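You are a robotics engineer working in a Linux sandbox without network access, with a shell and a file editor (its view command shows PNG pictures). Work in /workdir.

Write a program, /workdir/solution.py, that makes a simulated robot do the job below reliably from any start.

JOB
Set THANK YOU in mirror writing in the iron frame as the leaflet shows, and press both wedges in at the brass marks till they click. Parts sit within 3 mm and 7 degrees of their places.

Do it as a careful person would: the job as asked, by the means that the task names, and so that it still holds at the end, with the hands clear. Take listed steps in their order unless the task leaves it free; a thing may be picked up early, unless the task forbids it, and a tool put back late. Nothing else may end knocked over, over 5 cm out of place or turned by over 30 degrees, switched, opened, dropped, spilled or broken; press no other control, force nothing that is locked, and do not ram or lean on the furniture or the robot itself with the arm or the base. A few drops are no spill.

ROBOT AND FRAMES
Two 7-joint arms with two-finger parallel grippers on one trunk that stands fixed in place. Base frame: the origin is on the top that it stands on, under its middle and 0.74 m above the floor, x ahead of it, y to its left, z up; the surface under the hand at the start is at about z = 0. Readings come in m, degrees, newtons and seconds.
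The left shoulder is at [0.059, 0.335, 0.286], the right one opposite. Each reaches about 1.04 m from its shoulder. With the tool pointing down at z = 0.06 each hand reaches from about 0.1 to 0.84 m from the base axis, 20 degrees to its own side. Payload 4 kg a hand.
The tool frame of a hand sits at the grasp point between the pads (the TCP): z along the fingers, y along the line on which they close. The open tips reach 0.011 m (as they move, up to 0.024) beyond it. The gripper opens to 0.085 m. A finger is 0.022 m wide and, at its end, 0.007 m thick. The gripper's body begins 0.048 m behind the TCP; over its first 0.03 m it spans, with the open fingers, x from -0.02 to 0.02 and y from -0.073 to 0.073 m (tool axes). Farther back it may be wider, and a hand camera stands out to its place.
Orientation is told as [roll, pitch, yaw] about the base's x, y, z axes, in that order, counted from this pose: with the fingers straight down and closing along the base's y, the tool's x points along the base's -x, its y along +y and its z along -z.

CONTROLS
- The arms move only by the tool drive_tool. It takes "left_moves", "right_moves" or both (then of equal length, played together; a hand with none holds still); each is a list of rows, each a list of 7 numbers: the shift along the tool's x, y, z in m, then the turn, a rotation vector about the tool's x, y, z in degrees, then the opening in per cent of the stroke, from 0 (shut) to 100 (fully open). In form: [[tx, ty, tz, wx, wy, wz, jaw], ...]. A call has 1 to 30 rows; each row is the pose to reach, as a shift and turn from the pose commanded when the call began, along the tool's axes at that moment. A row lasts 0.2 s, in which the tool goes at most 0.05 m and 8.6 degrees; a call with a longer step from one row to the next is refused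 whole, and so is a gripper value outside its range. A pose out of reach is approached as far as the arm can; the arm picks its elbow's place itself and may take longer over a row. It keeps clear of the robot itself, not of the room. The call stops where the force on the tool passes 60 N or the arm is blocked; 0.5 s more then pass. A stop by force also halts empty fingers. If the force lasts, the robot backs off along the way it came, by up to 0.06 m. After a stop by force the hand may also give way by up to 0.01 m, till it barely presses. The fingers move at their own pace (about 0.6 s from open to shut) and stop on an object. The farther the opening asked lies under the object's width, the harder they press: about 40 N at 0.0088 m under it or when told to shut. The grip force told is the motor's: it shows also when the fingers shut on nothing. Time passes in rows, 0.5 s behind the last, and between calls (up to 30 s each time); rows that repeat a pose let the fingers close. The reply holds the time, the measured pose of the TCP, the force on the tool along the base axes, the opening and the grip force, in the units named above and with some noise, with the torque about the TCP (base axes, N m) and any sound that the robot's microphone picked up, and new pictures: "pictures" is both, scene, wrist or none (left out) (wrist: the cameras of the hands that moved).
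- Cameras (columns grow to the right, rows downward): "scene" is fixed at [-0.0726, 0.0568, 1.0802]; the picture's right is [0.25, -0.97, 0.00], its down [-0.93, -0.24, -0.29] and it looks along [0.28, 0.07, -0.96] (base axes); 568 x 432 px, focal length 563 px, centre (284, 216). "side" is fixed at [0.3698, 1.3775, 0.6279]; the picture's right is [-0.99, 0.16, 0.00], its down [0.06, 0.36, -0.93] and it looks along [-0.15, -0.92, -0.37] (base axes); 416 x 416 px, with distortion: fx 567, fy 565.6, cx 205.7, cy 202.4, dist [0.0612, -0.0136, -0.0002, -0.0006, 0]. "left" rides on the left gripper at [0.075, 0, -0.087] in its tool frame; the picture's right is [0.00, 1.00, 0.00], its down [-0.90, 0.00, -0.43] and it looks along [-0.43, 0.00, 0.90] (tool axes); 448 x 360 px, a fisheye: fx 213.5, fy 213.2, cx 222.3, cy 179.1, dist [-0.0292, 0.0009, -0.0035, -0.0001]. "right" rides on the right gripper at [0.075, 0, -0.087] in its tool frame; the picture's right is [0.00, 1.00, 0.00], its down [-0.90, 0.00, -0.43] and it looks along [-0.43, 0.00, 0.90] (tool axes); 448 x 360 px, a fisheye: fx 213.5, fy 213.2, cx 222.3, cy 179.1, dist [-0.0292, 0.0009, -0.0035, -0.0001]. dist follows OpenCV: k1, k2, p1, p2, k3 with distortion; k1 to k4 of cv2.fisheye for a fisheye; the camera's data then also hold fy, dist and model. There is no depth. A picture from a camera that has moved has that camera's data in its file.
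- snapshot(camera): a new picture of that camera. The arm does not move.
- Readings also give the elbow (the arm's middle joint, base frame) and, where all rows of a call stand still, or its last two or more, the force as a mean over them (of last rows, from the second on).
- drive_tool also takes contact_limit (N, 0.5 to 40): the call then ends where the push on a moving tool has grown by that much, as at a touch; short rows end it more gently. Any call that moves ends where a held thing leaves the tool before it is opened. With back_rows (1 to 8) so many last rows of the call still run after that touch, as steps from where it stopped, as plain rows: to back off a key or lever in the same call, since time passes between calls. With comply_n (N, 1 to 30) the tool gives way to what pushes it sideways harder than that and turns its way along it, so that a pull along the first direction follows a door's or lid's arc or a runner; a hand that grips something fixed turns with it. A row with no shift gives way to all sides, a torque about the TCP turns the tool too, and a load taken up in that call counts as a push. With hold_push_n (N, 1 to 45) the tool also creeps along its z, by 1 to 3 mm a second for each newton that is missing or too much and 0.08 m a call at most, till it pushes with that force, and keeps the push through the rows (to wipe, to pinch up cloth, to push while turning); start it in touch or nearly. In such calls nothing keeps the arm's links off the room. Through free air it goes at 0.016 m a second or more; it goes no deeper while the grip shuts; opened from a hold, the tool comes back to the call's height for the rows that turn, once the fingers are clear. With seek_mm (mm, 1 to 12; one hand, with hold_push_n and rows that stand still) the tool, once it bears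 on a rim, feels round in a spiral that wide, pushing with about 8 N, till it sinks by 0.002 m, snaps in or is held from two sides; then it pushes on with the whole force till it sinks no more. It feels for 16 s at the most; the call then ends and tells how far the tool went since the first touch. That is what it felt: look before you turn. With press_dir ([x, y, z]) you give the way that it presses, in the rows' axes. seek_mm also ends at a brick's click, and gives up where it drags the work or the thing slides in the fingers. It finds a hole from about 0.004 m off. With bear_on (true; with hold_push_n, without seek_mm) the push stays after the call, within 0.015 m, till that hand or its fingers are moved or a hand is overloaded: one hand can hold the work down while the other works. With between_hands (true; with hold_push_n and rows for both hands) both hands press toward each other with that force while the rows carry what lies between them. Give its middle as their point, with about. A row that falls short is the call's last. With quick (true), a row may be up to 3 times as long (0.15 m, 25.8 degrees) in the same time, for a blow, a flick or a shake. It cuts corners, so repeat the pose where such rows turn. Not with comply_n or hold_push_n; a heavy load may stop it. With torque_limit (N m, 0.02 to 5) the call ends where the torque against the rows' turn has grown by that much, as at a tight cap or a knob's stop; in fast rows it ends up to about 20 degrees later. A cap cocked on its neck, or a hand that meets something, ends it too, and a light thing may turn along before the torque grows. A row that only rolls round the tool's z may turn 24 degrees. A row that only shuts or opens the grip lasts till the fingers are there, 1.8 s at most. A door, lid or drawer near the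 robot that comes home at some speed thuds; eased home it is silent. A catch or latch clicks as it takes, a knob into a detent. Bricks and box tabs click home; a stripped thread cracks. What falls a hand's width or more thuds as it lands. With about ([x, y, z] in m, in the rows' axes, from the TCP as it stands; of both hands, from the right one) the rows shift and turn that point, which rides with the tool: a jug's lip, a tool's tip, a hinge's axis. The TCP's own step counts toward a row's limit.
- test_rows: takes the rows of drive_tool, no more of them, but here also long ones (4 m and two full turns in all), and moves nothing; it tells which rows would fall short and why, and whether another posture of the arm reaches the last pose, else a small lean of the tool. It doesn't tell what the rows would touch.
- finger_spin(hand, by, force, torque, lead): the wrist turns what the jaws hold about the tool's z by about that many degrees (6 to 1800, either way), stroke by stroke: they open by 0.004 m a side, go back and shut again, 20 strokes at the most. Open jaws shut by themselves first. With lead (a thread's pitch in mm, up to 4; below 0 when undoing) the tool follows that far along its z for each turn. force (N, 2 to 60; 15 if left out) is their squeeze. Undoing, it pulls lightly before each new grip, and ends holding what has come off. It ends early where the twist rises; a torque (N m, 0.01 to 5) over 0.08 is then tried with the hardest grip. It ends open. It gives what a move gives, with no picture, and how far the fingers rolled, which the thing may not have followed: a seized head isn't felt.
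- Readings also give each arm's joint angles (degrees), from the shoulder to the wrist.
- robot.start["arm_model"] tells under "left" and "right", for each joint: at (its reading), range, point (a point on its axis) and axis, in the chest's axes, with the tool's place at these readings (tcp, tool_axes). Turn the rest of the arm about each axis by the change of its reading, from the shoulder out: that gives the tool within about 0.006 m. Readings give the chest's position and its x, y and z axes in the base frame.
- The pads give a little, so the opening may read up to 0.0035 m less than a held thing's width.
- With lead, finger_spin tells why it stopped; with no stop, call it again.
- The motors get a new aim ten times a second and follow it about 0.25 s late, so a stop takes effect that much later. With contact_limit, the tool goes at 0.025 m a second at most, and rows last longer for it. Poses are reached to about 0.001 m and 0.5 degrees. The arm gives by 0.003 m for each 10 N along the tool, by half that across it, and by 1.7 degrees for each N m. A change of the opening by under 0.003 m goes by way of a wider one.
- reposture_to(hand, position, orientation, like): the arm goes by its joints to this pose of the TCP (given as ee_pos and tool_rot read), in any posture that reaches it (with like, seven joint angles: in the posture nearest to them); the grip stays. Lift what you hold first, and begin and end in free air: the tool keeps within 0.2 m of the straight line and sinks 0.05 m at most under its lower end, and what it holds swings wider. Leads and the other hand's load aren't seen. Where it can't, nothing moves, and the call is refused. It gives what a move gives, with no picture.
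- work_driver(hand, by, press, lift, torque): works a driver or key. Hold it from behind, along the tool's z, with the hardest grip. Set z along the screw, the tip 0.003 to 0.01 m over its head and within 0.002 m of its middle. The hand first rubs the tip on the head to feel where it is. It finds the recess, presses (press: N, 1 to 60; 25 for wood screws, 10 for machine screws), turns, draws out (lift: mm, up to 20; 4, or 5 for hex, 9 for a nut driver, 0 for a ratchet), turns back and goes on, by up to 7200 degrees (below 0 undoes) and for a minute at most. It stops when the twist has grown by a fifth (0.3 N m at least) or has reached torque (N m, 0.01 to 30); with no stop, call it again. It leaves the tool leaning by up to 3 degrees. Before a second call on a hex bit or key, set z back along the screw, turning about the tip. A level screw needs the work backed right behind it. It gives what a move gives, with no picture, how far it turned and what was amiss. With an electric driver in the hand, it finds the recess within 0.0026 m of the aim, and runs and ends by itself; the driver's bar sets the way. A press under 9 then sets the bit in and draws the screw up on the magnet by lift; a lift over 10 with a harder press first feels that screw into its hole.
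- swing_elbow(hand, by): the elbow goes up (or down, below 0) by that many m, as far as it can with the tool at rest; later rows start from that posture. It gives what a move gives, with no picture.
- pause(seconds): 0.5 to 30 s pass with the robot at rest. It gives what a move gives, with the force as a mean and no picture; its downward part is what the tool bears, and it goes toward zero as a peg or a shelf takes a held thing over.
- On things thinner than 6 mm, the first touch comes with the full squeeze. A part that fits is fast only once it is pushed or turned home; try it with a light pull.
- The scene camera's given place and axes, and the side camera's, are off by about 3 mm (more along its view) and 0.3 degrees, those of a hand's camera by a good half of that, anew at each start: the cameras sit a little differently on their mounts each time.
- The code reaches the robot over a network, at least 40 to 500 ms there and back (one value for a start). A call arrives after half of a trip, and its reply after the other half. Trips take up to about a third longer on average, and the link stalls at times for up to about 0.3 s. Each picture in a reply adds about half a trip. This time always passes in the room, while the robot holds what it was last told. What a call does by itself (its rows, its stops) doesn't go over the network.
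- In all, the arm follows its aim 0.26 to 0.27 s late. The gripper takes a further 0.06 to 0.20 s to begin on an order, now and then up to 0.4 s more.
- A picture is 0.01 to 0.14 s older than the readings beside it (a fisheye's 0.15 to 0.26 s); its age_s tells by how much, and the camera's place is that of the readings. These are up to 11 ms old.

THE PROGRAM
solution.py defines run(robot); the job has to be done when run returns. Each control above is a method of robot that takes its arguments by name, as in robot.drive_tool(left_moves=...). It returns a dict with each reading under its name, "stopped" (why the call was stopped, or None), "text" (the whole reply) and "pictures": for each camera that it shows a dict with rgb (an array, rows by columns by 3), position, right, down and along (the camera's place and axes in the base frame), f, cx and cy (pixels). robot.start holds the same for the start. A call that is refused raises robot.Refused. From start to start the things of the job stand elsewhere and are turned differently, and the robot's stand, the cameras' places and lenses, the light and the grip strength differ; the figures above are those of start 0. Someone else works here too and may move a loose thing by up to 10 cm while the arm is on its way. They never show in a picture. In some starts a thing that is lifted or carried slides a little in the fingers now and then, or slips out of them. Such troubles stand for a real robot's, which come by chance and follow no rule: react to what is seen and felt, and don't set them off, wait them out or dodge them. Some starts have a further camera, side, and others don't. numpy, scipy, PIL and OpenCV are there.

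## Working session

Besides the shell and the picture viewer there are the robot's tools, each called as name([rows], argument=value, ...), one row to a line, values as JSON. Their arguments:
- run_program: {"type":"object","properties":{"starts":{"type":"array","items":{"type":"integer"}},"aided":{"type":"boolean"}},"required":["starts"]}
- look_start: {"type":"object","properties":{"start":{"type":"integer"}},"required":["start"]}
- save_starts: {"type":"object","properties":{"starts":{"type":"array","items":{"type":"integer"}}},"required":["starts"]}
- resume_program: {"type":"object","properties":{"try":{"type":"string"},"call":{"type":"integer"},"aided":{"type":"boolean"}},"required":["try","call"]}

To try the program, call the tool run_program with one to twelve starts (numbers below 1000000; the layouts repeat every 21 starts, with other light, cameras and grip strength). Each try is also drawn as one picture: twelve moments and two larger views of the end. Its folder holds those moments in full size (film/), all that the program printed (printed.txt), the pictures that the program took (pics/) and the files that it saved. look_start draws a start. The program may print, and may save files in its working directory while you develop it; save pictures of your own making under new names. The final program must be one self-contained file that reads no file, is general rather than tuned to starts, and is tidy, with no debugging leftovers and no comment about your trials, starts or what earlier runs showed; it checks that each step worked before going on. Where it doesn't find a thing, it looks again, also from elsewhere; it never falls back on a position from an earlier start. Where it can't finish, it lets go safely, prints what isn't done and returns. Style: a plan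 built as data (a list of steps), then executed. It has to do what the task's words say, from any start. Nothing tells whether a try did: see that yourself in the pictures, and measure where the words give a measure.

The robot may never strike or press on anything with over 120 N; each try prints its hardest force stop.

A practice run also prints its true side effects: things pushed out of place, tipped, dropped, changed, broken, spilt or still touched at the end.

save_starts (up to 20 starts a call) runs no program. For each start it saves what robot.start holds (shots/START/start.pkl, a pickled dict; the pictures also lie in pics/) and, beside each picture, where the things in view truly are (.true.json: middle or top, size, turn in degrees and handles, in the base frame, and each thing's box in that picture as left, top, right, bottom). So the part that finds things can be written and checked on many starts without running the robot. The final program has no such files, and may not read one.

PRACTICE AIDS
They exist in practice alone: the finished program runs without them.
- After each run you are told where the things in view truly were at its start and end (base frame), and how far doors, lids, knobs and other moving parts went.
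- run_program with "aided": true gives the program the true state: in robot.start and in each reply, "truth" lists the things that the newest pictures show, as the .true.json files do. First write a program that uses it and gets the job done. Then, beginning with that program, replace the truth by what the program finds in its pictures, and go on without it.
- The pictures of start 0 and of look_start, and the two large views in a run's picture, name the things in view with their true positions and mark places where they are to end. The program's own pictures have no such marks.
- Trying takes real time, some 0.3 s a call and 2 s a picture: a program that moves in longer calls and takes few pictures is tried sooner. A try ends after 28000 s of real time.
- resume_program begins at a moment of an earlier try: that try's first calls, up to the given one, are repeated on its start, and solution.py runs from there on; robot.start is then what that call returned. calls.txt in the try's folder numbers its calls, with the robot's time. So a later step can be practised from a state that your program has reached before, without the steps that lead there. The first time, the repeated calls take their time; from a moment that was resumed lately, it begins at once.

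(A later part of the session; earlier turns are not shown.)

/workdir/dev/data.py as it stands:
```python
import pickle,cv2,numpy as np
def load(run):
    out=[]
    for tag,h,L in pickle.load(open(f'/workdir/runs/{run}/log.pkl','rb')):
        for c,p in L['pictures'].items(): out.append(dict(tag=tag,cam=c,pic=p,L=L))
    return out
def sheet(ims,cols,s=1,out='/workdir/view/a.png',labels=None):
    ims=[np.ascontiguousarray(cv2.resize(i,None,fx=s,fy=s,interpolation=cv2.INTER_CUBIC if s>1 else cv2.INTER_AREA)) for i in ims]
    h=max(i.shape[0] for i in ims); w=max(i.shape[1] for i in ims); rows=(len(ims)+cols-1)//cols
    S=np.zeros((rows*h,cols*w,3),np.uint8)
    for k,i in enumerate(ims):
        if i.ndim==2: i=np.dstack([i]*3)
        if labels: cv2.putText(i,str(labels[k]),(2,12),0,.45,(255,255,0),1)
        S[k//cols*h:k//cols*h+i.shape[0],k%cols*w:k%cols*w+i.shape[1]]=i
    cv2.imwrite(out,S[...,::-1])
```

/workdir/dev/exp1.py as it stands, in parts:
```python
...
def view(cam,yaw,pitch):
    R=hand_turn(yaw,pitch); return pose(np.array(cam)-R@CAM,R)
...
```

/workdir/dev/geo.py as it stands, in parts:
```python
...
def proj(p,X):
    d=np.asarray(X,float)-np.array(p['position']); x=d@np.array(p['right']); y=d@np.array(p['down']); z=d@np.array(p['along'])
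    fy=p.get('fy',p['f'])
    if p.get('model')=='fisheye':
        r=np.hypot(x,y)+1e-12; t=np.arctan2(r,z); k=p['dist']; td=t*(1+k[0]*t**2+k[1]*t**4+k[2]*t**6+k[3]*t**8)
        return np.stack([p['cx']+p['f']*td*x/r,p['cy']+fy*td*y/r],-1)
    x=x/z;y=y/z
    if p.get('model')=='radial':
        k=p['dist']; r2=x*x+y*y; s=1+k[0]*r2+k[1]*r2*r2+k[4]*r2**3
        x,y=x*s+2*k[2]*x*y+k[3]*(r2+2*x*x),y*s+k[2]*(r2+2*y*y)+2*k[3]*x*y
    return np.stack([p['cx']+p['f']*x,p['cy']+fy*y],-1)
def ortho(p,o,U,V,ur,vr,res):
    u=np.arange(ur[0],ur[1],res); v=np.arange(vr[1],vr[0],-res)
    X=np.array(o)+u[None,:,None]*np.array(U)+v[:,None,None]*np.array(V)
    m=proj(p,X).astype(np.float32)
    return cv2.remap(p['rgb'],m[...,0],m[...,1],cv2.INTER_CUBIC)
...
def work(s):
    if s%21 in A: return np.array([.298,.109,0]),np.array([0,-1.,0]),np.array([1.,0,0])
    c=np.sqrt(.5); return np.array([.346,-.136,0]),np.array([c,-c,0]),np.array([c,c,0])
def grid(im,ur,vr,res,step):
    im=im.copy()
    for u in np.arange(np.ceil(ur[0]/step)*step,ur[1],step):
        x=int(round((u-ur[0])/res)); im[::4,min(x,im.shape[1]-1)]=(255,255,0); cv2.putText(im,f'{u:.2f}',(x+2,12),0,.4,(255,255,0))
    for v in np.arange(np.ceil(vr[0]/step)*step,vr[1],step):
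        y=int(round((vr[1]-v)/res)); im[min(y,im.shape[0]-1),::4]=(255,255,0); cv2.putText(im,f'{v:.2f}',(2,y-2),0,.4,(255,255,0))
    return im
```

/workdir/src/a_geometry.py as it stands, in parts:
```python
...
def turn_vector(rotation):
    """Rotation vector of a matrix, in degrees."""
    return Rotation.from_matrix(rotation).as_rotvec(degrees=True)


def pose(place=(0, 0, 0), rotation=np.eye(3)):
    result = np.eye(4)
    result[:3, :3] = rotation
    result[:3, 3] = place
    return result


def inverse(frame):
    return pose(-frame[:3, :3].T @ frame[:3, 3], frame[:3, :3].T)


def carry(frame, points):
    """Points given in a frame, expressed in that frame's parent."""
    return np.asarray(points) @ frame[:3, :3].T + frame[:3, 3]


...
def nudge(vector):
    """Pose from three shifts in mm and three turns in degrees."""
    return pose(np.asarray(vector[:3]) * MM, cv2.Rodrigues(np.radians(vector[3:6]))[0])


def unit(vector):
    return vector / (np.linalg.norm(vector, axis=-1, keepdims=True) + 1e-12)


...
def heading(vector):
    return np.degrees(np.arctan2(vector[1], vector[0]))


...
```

View /workdir/view/a.png

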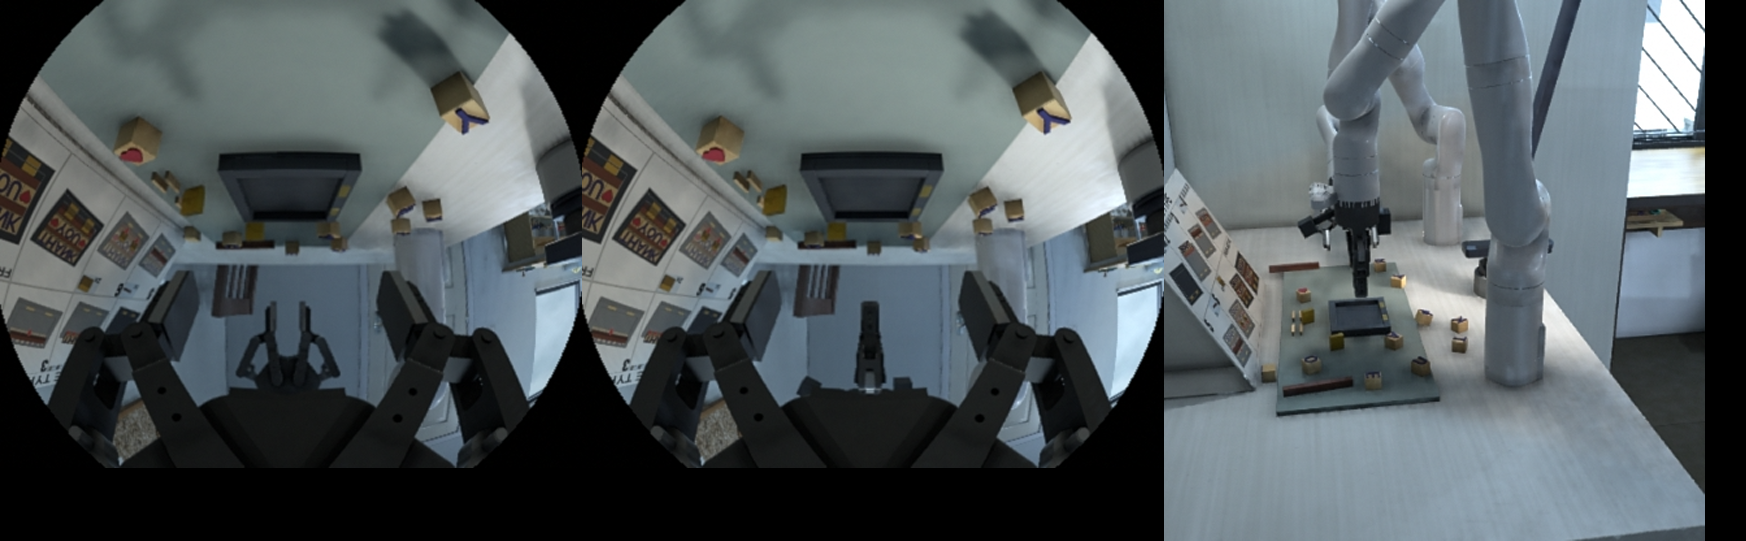

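```bash
cd /workdir
cat > src/c_pictures.py <<'E'


# ---------------------------------------------------------------- pictures

# Warmth and greenness of each material over its brightness, and how far the light may shift them.
TINTS = {
    "wood": ((0.47, 0.04), (0.17, 0.04)),
    "ink": ((-0.45, -0.30), (0.20, 0.12)),
    "red": ((0.80, -0.50), (0.20, 0.12)),
    "bar": ((0.55, -0.15), (0.20, 0.05)),
    "brass": ((0.95, 0.20), (0.30, 0.12)),
}
CHANNEL_WEIGHTS = np.float32([1.0, 2.0])
FINE = 3  # shapes are drawn this much finer than the picture


def smooth(image, sigma):
    return cv2.GaussianBlur(image, (0, 0), sigma)


class View:
    """A picture in colour channels in which table, board, iron and shadows come out as zero."""

    def __init__(self, picture, mount=np.eye(4), hidden=()):
        axes = np.column_stack([picture["right"], picture["down"], picture["along"]])
        self.given = pose(picture["position"], Rotation.from_matrix(axes).as_matrix())
        self.frame = self.given @ mount
        self.focal = np.array([picture["f"], picture.get("fy", picture["f"])])
        self.middle = np.array([picture["cx"], picture["cy"]])
        self.model, self.dist = picture.get("model"), picture.get("dist")
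        rgb = picture["rgb"].astype(np.float32)
        self.valid = self.open_part(rgb.shape[:2], hidden)
        self.channels = self.balanced(rgb)

    @property
    def eye(self):
        return self.frame[:3, 3]

    def project(self, points):
        x, y, z = np.moveaxis(carry(inverse(self.frame), points), -1, 0)
        radius = np.hypot(x, y) + 1e-12
        if self.model == "fisheye":
            angle = np.minimum(np.arctan2(radius, z), 1.4)
            reach = angle * np.polyval([*self.dist[::-1], 1], angle ** 2)
        else:
            reach = radius / np.maximum(z, 1e-3)
        return np.stack([x, y], -1) * (reach / radius)[..., None] * self.focal + self.middle

    def open_part(self, size, hidden):
        """The pixels that neither the lens's rim nor the given solids cover."""
        valid = np.ones(size, np.uint8)
        if self.model == "fisheye":
            rows, columns = np.indices(size)
            valid[np.hypot(columns - self.middle[0], rows - self.middle[1]) > 1.01 * self.focal[0]] = 0
        for corners in hidden:
            cv2.fillConvexPoly(valid, cv2.convexHull(self.project(corners).round().astype(np.int32)), 0)
        return valid.astype(np.float32)

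    def balanced(self, rgb):
        """Warmth, greenness and brightness, white-balanced on the grey things round each pixel."""
        logs = np.log(smooth(rgb, 1.0) + 4)
        cast = np.dstack([logs[..., 0] - logs[..., 2], logs[..., 1] - (logs[..., 0] + logs[..., 2]) / 2])
        lit = (self.valid > 0) & (logs.mean(-1) > np.log(28))
        usual = np.median(cast[lit & (np.abs(cast - (-0.03, 0.03)) < (0.3, 0.1)).all(-1)], axis=0)
        local = usual
        for sigma, margin in ((24, (0.22, 0.075)), (7, (0.15, 0.07))):
            grey = (lit & (np.abs(cast - local) < margin).all(-1)).astype(np.uint8)
            grey = cv2.erode(grey, np.ones((5, 5), np.uint8)).astype(np.float32)[..., None]
            local = (smooth(cast * grey, sigma) + 0.02 * local) / (smooth(grey, sigma)[..., None] + 0.02)
        red = rgb[..., 0] * np.exp(-local[..., 0] / 2)
        green = rgb[..., 1] * np.exp(-local[..., 1])
        blue = rgb[..., 2] * np.exp(local[..., 0] / 2)
        return np.dstack([red - blue, green - (red + blue) / 2, (red + green + blue) / 3]).astype(np.float32)

    def sample(self, image, points):
        """An image's values at a grid of points in the room, and whether each point is in view."""
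        pixels = self.project(points).astype(np.float32)
        return (cv2.remap(image, pixels, None, cv2.INTER_LINEAR),
                cv2.remap(self.valid, pixels, None, cv2.INTER_LINEAR) > 0.99)


class Patch:
    """The part of a view round one thing, redrawn as a small pinhole picture to compare shapes with."""

    def __init__(self, view, shape, frame, margin=9 * MM, others=()):
        self.view = view
        forward = unit(frame[:3, 3] - view.eye)
        side = max((frame[:3, 0], frame[:3, 1]), key=lambda a: min(np.linalg.norm(np.cross(a, forward)), 0.3))
        down = unit(np.cross(forward, side))
        self.camera = pose(view.eye, np.column_stack([np.cross(down, forward), down, forward]))
        self.to_camera = inverse(self.camera)
        self.distance = np.linalg.norm(frame[:3, 3] - view.eye)
        self.focal = min(view.focal[0], self.distance / (0.55 * MM))
        self.corner = np.zeros(2)
        outline = self.pixels(carry(frame, shape.corners))
        border = margin * self.focal / self.distance
        self.corner = np.floor(outline.min(0) - border)
        self.size = np.minimum(np.ceil(outline.max(0) + border) - self.corner, 400).astype(int)
        rows, columns = np.indices(self.size[::-1])
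        rays = np.dstack([columns + self.corner[0], rows + self.corner[1], np.full(rows.shape, self.focal)])
        channels, seen = view.sample(view.channels, carry(self.camera, rays))
        self.weight = (seen & ~self.covered(shape, frame, others)).astype(np.float32)
        own = self.silhouette(shape, frame)
        self.share = self.weight[own].mean() if own.any() else 0.0
        level = np.mean(channels[..., 2][own]) + 8 if own.any() else 100.0
        self.light = channels[..., 2] / level
        self.colour = channels[..., :2] / level * CHANNEL_WEIGHTS

    def pixels(self, points):
        local = carry(self.to_camera, points)
        return local[:, :2] / np.maximum(local[:, 2:], 0.01) * self.focal - self.corner

    def silhouette(self, shape, frame, grow=0):
        mask = np.zeros(self.size[::-1], np.uint8)
        outline = cv2.convexHull((self.pixels(carry(frame, shape.corners)) * 16).astype(np.int32))
        cv2.fillConvexPoly(mask, outline, 1, cv2.LINE_8, 4)
        return cv2.dilate(mask, np.ones((2 * grow + 1,) * 2, np.uint8)) > 0

    def covered(self, shape, frame, others):
        """The pixels that belong to other things."""
        own = self.silhouette(shape, frame)
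        mask = np.zeros(own.shape, bool)
        for other_shape, other_frame in others:
            offset = carry(self.to_camera, other_frame[:3, 3])
            if offset[2] < 0.02 or np.hypot(*offset[:2]) > shape.radius + other_shape.radius + 0.025:
                continue
            theirs = self.silhouette(other_shape, other_frame, grow=2)
            if in_front(self.view.eye, other_shape, other_frame, shape, frame):
                mask |= theirs
            elif other_shape.coloured:
                mask |= theirs & ~own
        return mask

    def facing(self, shape, frame):
        """Outline and colour number of the faces turned to the camera, from back to front."""
        points = ((self.pixels(carry(frame, shape.points)) * FINE + (FINE - 1) / 2) * 16).astype(np.int32)
        eye = carry(inverse(frame), self.view.eye)
        shown = np.flatnonzero(shape.normals @ eye > shape.offsets)
        if eye[2] < shape.half[2] - RELIEF:
            shown = np.concatenate([shown[shown >= shape.body_faces], shown[shown < shape.body_faces]])
        return [([points[loop] for loop in shape.loops[face]], shape.shades[face]) for face in shown]

    def colours(self, shape, frame):
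        """Each face's colour: its material's tint at the brightness that the picture has there."""
        labels = np.zeros(self.size[::-1] * FINE, np.uint8)
        for loops, shade in self.facing(shape, frame):
            cv2.fillPoly(labels, loops, int(shade) + 1, cv2.LINE_8, 4)
        labels = labels[1::FINE, 1::FINE]
        kernel = np.ones((3, 3), np.uint8)
        inner = cv2.erode(labels, kernel) == cv2.dilate(labels, kernel)
        weight = (self.weight * (0.05 + inner) + 1e-6).ravel()
        total, light, warm, green = (np.bincount(labels.ravel(), weight * np.ravel(v), len(shape.tints) + 1)[1:]
                                     for v in (1.0, self.light, self.colour[..., 0], self.colour[..., 1]))
        tint = np.column_stack([warm, green]) / CHANNEL_WEIGHTS / (light[:, None] + 1e-9)
        tint = np.clip(tint, shape.tints[:, 0] - shape.tints[:, 1], shape.tints[:, 0] + shape.tints[:, 1])
        return tint * CHANNEL_WEIGHTS * ((light + 0.01) / (total + 0.01))[:, None]

    def draw(self, shape, frame, colours, blur):
        canvas = np.zeros((*(self.size[::-1] * FINE), 2), np.float32)
        for loops, shade in self.facing(shape, frame):
            cv2.fillPoly(canvas, loops, colours[shade].tolist(), cv2.LINE_8, 4)
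        return smooth(cv2.resize(canvas, tuple(self.size), interpolation=cv2.INTER_AREA), np.hypot(blur, 0.9))

    def target(self, blur):
        return smooth(self.colour, blur) if blur else self.colour

    def mismatch(self, shape, frame):
        """What this shape leaves unexplained, and what there is to explain."""
        drawn = self.draw(shape, frame, self.colours(shape, frame), 0.6)
        left, whole = (np.log1p((image ** 2).sum(-1) / 0.09) for image in (self.target(0.6) - drawn, self.target(0.6)))
        return np.array([(left * self.weight).sum(), (whole * self.weight).sum()])


def in_front(eye, shape, frame, other_shape, other_frame):
    """Whether the first box can hide the second, judged by the face that parts them best."""
    best, answer = -np.inf, False
    for sign, (a, at), (b, bt) in ((-1, (shape, frame), (other_shape, other_frame)),
                                   (1, (other_shape, other_frame), (shape, frame))):
        corners, local_eye = carry(inverse(at) @ bt, b.corners), carry(inverse(at), eye)
        for axis, way in itertools.product(range(3), (1, -1)):
            gap = (way * corners[:, axis]).min() - a.half[axis]
            if gap > best:
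                best, answer = gap, sign * (way * local_eye[axis] - a.half[axis]) > 0
    return answer


def descend(patches, shape, placed, count, stages, prior=0.0):
    """Gauss-Newton on the pictures: placed(values, patch) is the shape's pose; values are about mm."""
    values = np.zeros(count)
    for blur, rounds in stages:
        steps = np.eye(count) * max(0.35, 0.4 * blur)
        for _ in range(rounds):
            matrix = np.diag(np.ones(count) * prior + 0.02)
            gradient = -prior * values
            for patch in patches:
                colours = patch.colours(shape, placed(values, patch))

                def drawn(at):
                    return patch.draw(shape, placed(at, patch), colours, blur)

                error = patch.target(blur) - drawn(values)
                weight = (patch.weight / (1 + (error ** 2).sum(-1) / 0.09))[..., None].repeat(2, -1).ravel()
                slopes = np.array([(drawn(values + s) - drawn(values - s)).ravel() / (2 * s.max()) for s in steps])
                matrix += (slopes * weight) @ slopes.T
                gradient += (slopes * weight) @ error.ravel()
            change = np.clip(1.25 * np.linalg.solve(matrix, gradient), -3, 3)
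            values = values + change
            if np.abs(change).max() < 0.04 + 0.08 * blur:
                break
    return values
E
cat > src/b_shapes.py <<'E'


# ---------------------------------------------------------------- the things of the job

RELIEF = 2.0 * MM  # how far a letter stands out of its block
E
cat > dev/shapes_tmp.py <<'E'
import sys; sys.path[:0]=['/workdir/dev']
for f in ('a_geometry','b_shapes','c_pictures'): exec(open(f'/workdir/src/{f}.py').read())
from data import load,sheet
E
cat >> src/b_shapes.py <<'E'


class Shape:
    """A solid as flat faces. A face is (loops of points, outward normal, material, shade);
    faces with the same shade are drawn in one colour."""

    def __init__(self, size, body, relief=(), coloured=True):
        self.half = np.asarray(size) / 2
        self.radius = np.linalg.norm(self.half)
        self.corners = np.array(list(itertools.product((-1, 1), repeat=3))) * self.half
        self.coloured, self.body_faces = coloured, len(body)
        faces = [*body, *relief]
        loops = [np.asarray(loop, float) for face in faces for loop in face[0]]
        spans = iter(np.split(np.arange(sum(map(len, loops))), np.cumsum([len(loop) for loop in loops])))
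        self.points = np.vstack(loops)
        self.loops = [[next(spans) for _ in face[0]] for face in faces]
        self.normals = np.array([face[1] for face in faces])
        self.offsets = np.array([np.dot(face[1], face[0][0][0]) for face in faces])
        materials = {face[3]: face[2] for face in faces}
        self.shades = np.array([list(materials).index(face[3]) for face in faces])
        self.tints = np.array([TINTS[material] for material in materials.values()])


def prism(loops, low, high, material, shade=None, axes=np.eye(3)):
    """The faces of an outline (anticlockwise, its holes clockwise) drawn out along the third axis."""
    def lifted(loop, height):
        return np.column_stack([loop, np.full(len(loop), height)]) @ axes

    faces = []
    for loop in loops:
        lower, upper = lifted(loop, low), lifted(loop, high)
        for k in range(len(loop)):
            normal = unit(np.cross(lower[k] - lower[k - 1], axes[2]))
            faces.append(([[lower[k - 1], lower[k], upper[k], upper[k - 1]]], normal, material, shade or len(faces)))
    if shade is None:
        faces.append(([lifted(loop, low) for loop in loops], -axes[2], material, "foot"))
    return faces + [([lifted(loop, high) for loop in loops], axes[2], material, (material, "top"))]


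def rectangle(width, depth, x=0.0, y=0.0):
    return np.array([(-1, -1), (1, -1), (1, 1), (-1, 1)]) * (width / 2, depth / 2) + (x, y)


def box(size, material, coloured=True):
    return Shape(size, prism([rectangle(*size[:2])], -size[2] / 2, size[2] / 2, material), coloured=coloured)
E
python3 - <<'E'
import re
s=open('/workdir/src/c_pictures.py').read()
a=s.index('# Warmth and greenness of each'); b=s.index('CHANNEL_WEIGHTS =')
t=s[a:b]; open('/workdir/src/c_pictures.py','w').write(s[:a]+s[b:])
p='/workdir/src/b_shapes.py'; u=open(p).read(); u=u.replace('out of its block\n','out of its block\n\n'+t); open(p,'w').write(u)
E
cat > dev/cal1.py <<'E'
exec(open('/workdir/dev/shapes_tmp.py').read())
import time,pickle
from geo import work
def marks(w,d,u): return Shape((2*u+w,d,0.0002),[([np.c_[rectangle(w,d,s*u),np.zeros(4)]],Z,'brass',s) for s in (-1,1)])
out={}
for run in ('005_start0','004_start0','005_start13','004_start7','004_start10'):
    o,U,V=work(int(run[9:])); W=pose(o,np.column_stack([U,V,Z]))
    D=load(run)
    for h in HANDS:
        vs=[View(d['pic']) for d in D if d['cam']==h and d['tag'].startswith('frame')]
        F=W@pose([0,-.048,.0252]); mount=np.eye(4); g=np.array([.024,.0105,.03]); t=time.time()
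        for it in range(3):
            S=marks(*g)
            for v in vs: v.frame=v.given@mount
            P=[Patch(v,S,F,margin=6*MM) for v in vs]; P=[p for p in P if p.share>.95]
            def placed(x,p): return p.view.frame@inverse(nudge(np.r_[x[3:6],x[6:9]*.4]))@inverse(p.view.frame)@F@nudge([x[0],x[1],0,0,0,x[2]])
            x=descend(P,S,placed,9,[(2,5),(0,5)] if it==0 else [(0,5)],prior=np.array([0,0,0,.3,.3,.3,5,5,5]))
            fr=[placed(x,p) for p in P]
            for k in range(3):
                c=[]
                for dd in (-.0003,0,.0003):
                    gg=g.copy(); gg[k]+=dd; c.append(sum(p.mismatch(marks(*gg),f)[0] for p,f in zip(P,fr)))
                g[k]+=.0003*np.clip((c[0]-c[2])/(2*max(c[0]+c[2]-2*c[1],1e-6)),-2,2)
            res=[np.round(descend([p],S,lambda y,q:f@nudge([y[0],y[1],0,0,0,0]),2,[(0,4)]),1).tolist() for p,f in zip(P,fr)] if it==2 else 0
            F=F@nudge([x[0],x[1],0,0,0,x[2]]); mount=mount@nudge(np.r_[x[3:6],x[6:9]*.4])
        E=inverse(W)@F; out[run,h]=mount
        print(run,h,len(P),'F',np.round(E[:2,3]*1000,2),round(heading(E[:,0]),2),'g',np.round(g*1000,2),'mount',np.round(mount[:3,3]*1000,2),np.round(turn_vector(mount[:3,:3]),2),'res',np.abs(res).max(),round(time.time()-t,1))
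pickle.dump(out,open('/workdir/dev/mounts.pkl','wb'))
E
python3 dev/cal1.py
```

```text
005_start0 left 3 F [  1.2  -48.55] -0.34 g [25.16  8.89 29.56] mount [-0.16  6.01 -8.08] [0.82 0.53 0.58] res 0.5 0.3
005_start0 right 6 F [ -0.26 -47.77] -0.06 g [24.6   8.72 28.21] mount [-0.09  2.11 -3.07] [0.09 0.31 0.03] res 1.2 0.7
004_start0 left 5 F [  1.3  -48.21] -0.14 g [23.65  8.7  28.2 ] mount [ 1.1   1.37 -2.96] [-0.01  0.21  0.21] res 0.8 0.7
004_start0 right 8 F [ -0.19 -48.32] 0.08 g [24.03  8.86 28.25] mount [ 0.99  1.91 -2.56] [ 0.28 -0.05 -0.25] res 0.8 0.9
005_start13 left 5 F [ -0.31 -49.2 ] -0.08 g [25.03  8.74 29.12] mount [ 0.12  2.47 -4.17] [0.85 0.04 0.14] res 1.3 0.4
005_start13 right 4 F [ -0.31 -48.46] 0.21 g [24.96  8.7  29.5 ] mount [ 0.3   5.78 -5.43] [ 0.75  0.38 -0.18] res 0.9 0.4
004_start7 left 6 F [ -0.36 -48.87] -0.02 g [24.25  8.81 28.43] mount [ 1.66 -0.08  0.73] [-0.35  0.1   0.04] res 0.5 0.6
004_start7 right 7 F [ -0.12 -48.02] 0.11 g [24.28  8.78 28.38] mount [ 0.28  3.9  -0.23] [ 0.42  0.13 -0.18] res 1.4 0.6
004_start10 left 6 F [  0.62 -48.51] -0.22 g [23.99  8.86 28.2 ] mount [-1.07 -0.11  0.75] [-0.04  0.03  0.44] res 0.5 0.6
004_start10 right 7 F [ -0.29 -48.77] -0.07 g [23.94  8.91 28.2 ] mount [-2.68  0.63 -3.59] [0.21 0.26 0.14] res 0.8 0.8
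```

```bash
cd /workdir; cat >> dev/shapes_tmp.py <<'E'
def vis(c):
    return np.clip(128+np.dstack([c[...,0]*90-c[...,1]*30,c[...,1]*70,-c[...,0]*90-c[...,1]*30]),0,255).astype(np.uint8)
def show(p,S,F):
    d=p.draw(S,F,p.colours(S,F),0); w=(.5+.5*p.weight)[...,None]
    return np.vstack([(vis(p.colour)*w).astype(np.uint8),vis(d),vis((p.colour-d)*2*p.weight[...,None])])
E
cat > dev/cal2.py <<'E'
exec(open('/workdir/dev/shapes_tmp.py').read())
from geo import work,ortho,grid
run='005_start0'
o,U,V=work(int(run[9:])); W=pose(o,np.column_stack([U,V,Z]))
D=load(run); ims=[]
for d in D:
    if d['cam']=='right' and d['tag'].startswith('frame'):
        ur,vr=(-.075,.075),(-.06,.06)
        im=grid((255*(ortho(d['pic'],o+[0,0,.025],U,V,ur,vr,.00025)/255)**.6).astype(np.uint8),ur,vr,.00025,.03); ims.append(im)
sheet(ims,3)
E
python3 dev/cal2.py
```

```text
(no output)
```

View /workdir/view/a.png

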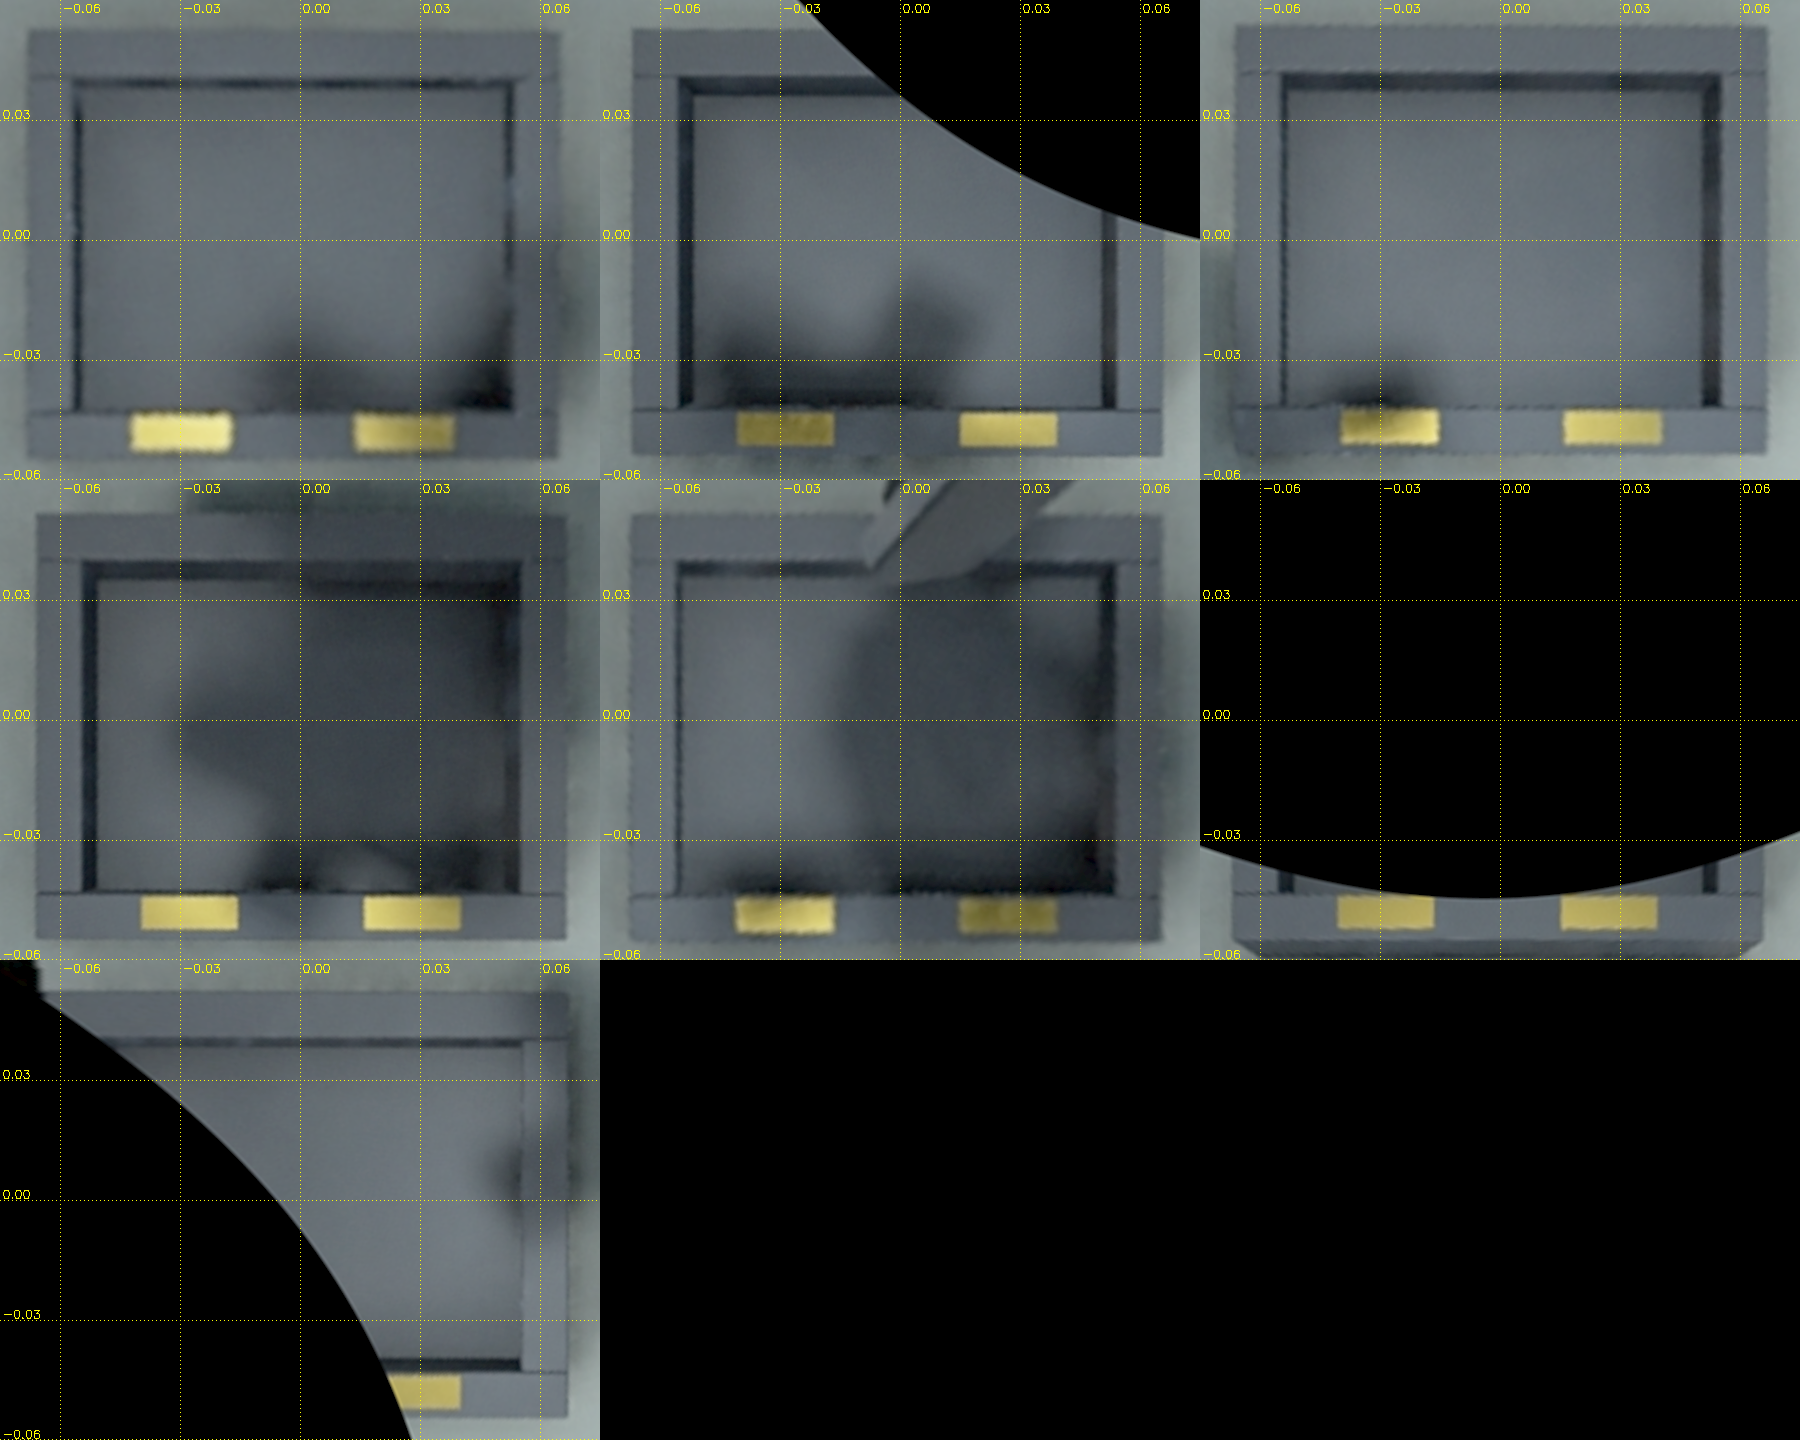

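```bash
cd /workdir; python3 - <<'E'
p='src/c_pictures.py'; s=open(p).read()
s=s.replace('''        """Each face's colour: its material's tint at the brightness that the picture has there."""''','''        """Each face's colour (its material's tint at its brightness in the picture) and the shading over it."""''')
s=s.replace('''        return tint * CHANNEL_WEIGHTS * ((light + 0.01) / (total + 0.01))[:, None]
''','''        level = (light + 0.01) / (total + 0.01)
        inside = (self.weight * inner * (labels > 0)).astype(np.float32)
        flat = np.append(0, level).astype(np.float32)[labels]
        shading = (smooth(self.light * inside, 2.5) + 0.003) / (smooth(flat * inside, 2.5) + 0.003)
        return tint * CHANNEL_WEIGHTS * level[:, None], shading[..., None]
''')
s=s.replace('''        canvas = np.zeros((*(self.size[::-1] * FINE), 2), np.float32)
''','''        paints, shading = colours
        canvas = np.zeros((*(self.size[::-1] * FINE), 2), np.float32)
''')
s=s.replace("colours[shade].tolist()","paints[shade].tolist()")
s=s.replace("        return smooth(cv2.resize(canvas, tuple(self.size), interpolation=cv2.INTER_AREA), np.hypot(blur, 0.9))","        return smooth(cv2.resize(canvas, tuple(self.size), interpolation=cv2.INTER_AREA) * shading, np.hypot(blur, 0.9))")
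open(p,'w').write(s)
p='dev/cal1.py'; s=open(p).read()
s=s.replace("g=np.array([.024,.0105,.03])","g=np.array([.024,.0085,.0278])").replace("-.048,.0252","-.047,.0252")
s=s.replace("for k in range(3):\n                c=[]","for k in range(2):\n                c=[]").replace("'res',np.abs(res).max()","'res',res")
open(p,'w').write(s)
E
python3 dev/cal1.py
```

```text
005_start0 left 3 F [  1.18 -47.65] 0.0 g [23.63  7.84 27.8 ] mount [ 1.1   0.85 -1.17] [0.03 0.16 0.12] res [[-0.1, -0.1], [0.2, -0.0], [-0.0, 0.1]] 0.3
005_start0 right 5 F [ -0.3  -47.67] 0.07 g [23.68  7.96 27.8 ] mount [ 0.57 -0.45 -0.78] [-0.41  0.13 -0.16] res [[-0.2, -0.1], [0.0, 0.0], [0.3, 0.1], [0.0, -0.0], [-0.3, 0.0]] 0.5
004_start0 left 5 F [  1.04 -47.88] -0.31 g [23.84  7.8  27.8 ] mount [ 1.7   0.63 -1.61] [-0.19 -0.05  0.18] res [[0.3, 0.1], [0.2, -0.0], [-0.1, 0.1], [0.1, -0.0], [-0.4, 0.0]] 0.5
004_start0 right 7 F [ -0.18 -47.68] 0.12 g [23.91  7.91 27.8 ] mount [ 0.15  0.47 -0.93] [-0.07  0.25 -0.17] res [[0.1, 0.1], [0.0, 0.2], [-0.4, -0.1], [0.2, 0.0], [0.0, -0.0], [0.1, 0.1], [-0.0, -0.0]] 0.6
005_start13 left 5 F [ -0.2  -48.35] -0.09 g [23.95  8.12 27.8 ] mount [ 0.55 -2.7   0.55] [-0.41 -0.04 -0.05] res [[0.1, -0.0], [-0.0, -0.0], [0.0, 0.0], [-0.0, 0.0], [0.0, 0.0]] 0.4
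005_start13 right 4 F [ -0.62 -47.28] -0.14 g [23.88  8.04 27.8 ] mount [0.75 0.6  0.08] [-0.45  0.04  0.03] res [[-0.0, -0.0], [0.2, 0.1], [0.1, -0.0], [-0.3, 0.0]] 0.4
004_start7 left 6 F [ -0.22 -48.18] 0.18 g [24.03  8.22 27.8 ] mount [ 1.39 -0.01  2.89] [-0.17  0.23 -0.13] res [[0.4, 0.1], [-0.0, 0.1], [-0.1, -0.1], [-0.0, -0.2], [0.1, -0.0], [0.0, 0.1]] 0.5
004_start7 right 7 F [ -0.23 -47.16] 0.1 g [23.98  8.03 27.8 ] mount [0.32 1.31 1.32] [-0.16  0.08 -0.18] res [[-0.3, 0.0], [0.4, -0.1], [0.0, 0.1], [0.0, 0.0], [-0.1, -0.1], [0.0, 0.1], [-0.2, -0.1]] 0.7
004_start10 left 6 F [  0.82 -48.06] 0.14 g [23.95  8.18 27.8 ] mount [-1.28  0.08  2.17] [0.12 0.18 0.06] res [[-0.4, 0.1], [-0.2, -0.0], [-0.1, -0.0], [0.4, -0.1], [0.1, 0.0], [0.6, 0.0]] 0.4
004_start10 right 7 F [ -0.5  -48.22] -0.03 g [24.1   8.22 27.8 ] mount [-2.97 -0.01 -2.28] [0.19 0.35 0.16] res [[-0.2, 0.1], [0.5, 0.3], [-0.2, 0.1], [-0.7, 0.2], [0.3, -0.2], [0.1, -0.3], [-0.2, 0.0]] 0.7
```

```bash
cd /workdir; cat > dev/cal3.py <<'E'
exec(open('/workdir/dev/shapes_tmp.py').read())
import time,pickle
from geo import work
RIM=.025
def edge_rays(view,W,reach,half):
    """rays (camera axes) to the rim's outer edges where they stand against the board"""
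    eye=carry(inverse(W),view.eye); out=[]
    across=np.arange(-reach,reach,.00025)
    for axis,way in itertools.product((0,1),(1,-1)):
        if way*eye[axis]>half[axis]-.002: continue
        along=np.arange(-half[1-axis]+.004,half[1-axis]-.003,.001)
        g=np.zeros((len(along),len(across),3)); g[...,axis]=way*(half[axis]+across); g[...,1-axis]=along[:,None]; g[...,2]=RIM
        ch,seen=view.sample(view.channels,carry(W,g))
        L=ndimage.gaussian_filter(ch[...,2],(1.2,2.5),order=(0,1))
        plain=(np.abs(ch[...,0])<.25*ch[...,2]+3).all(1)&seen.all(1)
        for i in range(1,len(along),3):
            k=L[i,1:-1].argmax()+1; a,b,c=L[i,k-1:k+2]
            if plain[i] and b>.8 and a<b>c:
                p=g[i,k].copy(); p[axis]+=way*.00025*(a-c)/(2*(a-2*b+c))
                out.append([*carry(inverse(view.frame)@W,p),axis,way])
    return np.array(out).reshape(-1,5)
out={}
for run in ('005_start0','004_start0','005_start13','004_start7','004_start10'):
    o,U,V=work(int(run[9:])); W0=pose(o,np.column_stack([U,V,Z]))
    D=load(run)
    for h in HANDS:
        vs=[View(d['pic']) for d in D if d['cam']==h and d['tag'].startswith('frame')]
        x=np.zeros(11); t=time.time(); H=np.array([.0675,.054])
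        def un(x): return W0@nudge([x[0],x[1],0,0,0,x[2]]),nudge(x[3:9]),H+x[9:11]*MM
        for reach in (.006,.003,.0025):
            W,m,half=un(x)
            for v in vs: v.frame=v.given@m
            R=[edge_rays(v,W,reach,half) for v in vs]
            def res(x,split=False):
                W,m,half=un(x); o=[]
                for v,r in zip(vs,R):
                    T=inverse(W)@v.given@m; d=r[:,:3]@T[:3,:3].T; p=T[:3,3]+d*((RIM-T[2,3])/d[:,2:]); ax=r[:,3].astype(int)
                    o.append((p[np.arange(len(p)),ax]*r[:,4]-half[ax])/MM)
                return o if split else np.concatenate(o+[x[3:6]*.1,x[6:9]*1.5,x[9:]*.1])
            x=least_squares(res,x,loss='cauchy',f_scale=.3).x
        out[run,h]=nudge(x[3:9])
        rr=res(x,True)
        print(run,h,'F',np.round(x[:3],2),'dim',np.round((H*1000+x[9:])*2,2),'mount',np.round(x[3:9],2),'n',sum(map(len,R)),'mad',[round(float(np.median(np.abs(r))),2) for r in rr if len(r)],round(time.time()-t,1))
pickle.dump(out,open('/workdir/dev/mounts.pkl','wb'))
E
python3 dev/cal3.py
```

```text
005_start0 left F [ 1.22 -0.55  0.08] dim [134.51 108.29] mount [ 1.26  1.19 -1.91  0.03  0.16 -0.03] n 348 mad [0.09, 0.15, 0.05, 0.1, 0.03] 0.1
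005_start0 right F [-0.26 -0.5   0.03] dim [135.29 108.84] mount [ 0.45  0.88 -1.9  -0.1   0.13 -0.07] n 634 mad [0.16, 0.09, 0.08, 0.06, 0.16, 0.12, 0.08] 0.1
004_start0 left F [ 1.28 -0.6  -0.1 ] dim [134.39 108.2 ] mount [ 2.35  0.78 -2.01 -0.18 -0.22 -0.05] n 650 mad [0.12, 0.14, 0.1, 0.1, 0.1, 0.23, 0.14] 0.1
004_start0 right F [-0.19 -0.49  0.08] dim [134.81 108.41] mount [ 0.64  0.74 -1.45 -0.06  0.09 -0.17] n 789 mad [0.13, 0.08, 0.16, 0.12, 0.14, 0.14, 0.25, 0.13] 0.2
005_start13 left F [-0.23 -1.47  0.09] dim [134.67 108.43] mount [ 0.63 -1.65 -0.64 -0.12 -0.03 -0.2 ] n 627 mad [0.2, 0.07, 0.11, 0.08, 0.09, 0.06, 0.04] 0.2
005_start13 right F [-0.64 -0.02  0.08] dim [135.08 108.82] mount [ 0.95  1.48 -0.97 -0.25  0.   -0.09] n 444 mad [0.08, 0.07, 0.05, 0.07, 0.29, 0.06] 0.1
004_start7 left F [-0.31 -1.29  0.1 ] dim [134.36 108.04] mount [ 1.71  0.63  2.28 -0.07  0.13 -0.13] n 780 mad [0.29, 0.09, 0.12, 0.1, 0.25, 0.08, 0.15, 0.13] 0.2
004_start7 right F [-0.25 -0.09  0.06] dim [134.78 108.54] mount [-0.17  2.76  0.73  0.21  0.23 -0.05] n 786 mad [0.15, 0.17, 0.15, 0.09, 0.17, 0.3, 0.23, 0.12] 0.2
004_start10 left F [ 0.61 -1.28  0.04] dim [134.75 108.39] mount [-0.92  1.43  1.24  0.37  0.    0.13] n 771 mad [0.23, 0.1, 0.15, 0.15, 0.14, 0.13, 0.2, 0.18] 0.2
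004_start10 right F [-0.44 -1.12  0.07] dim [134.65 108.3 ] mount [-3.79  0.51 -2.56  0.21  0.65  0.19] n 662 mad [0.17, 0.22, 0.3, 0.12, 0.09, 0.24, 0.27, 0.13] 0.2
```

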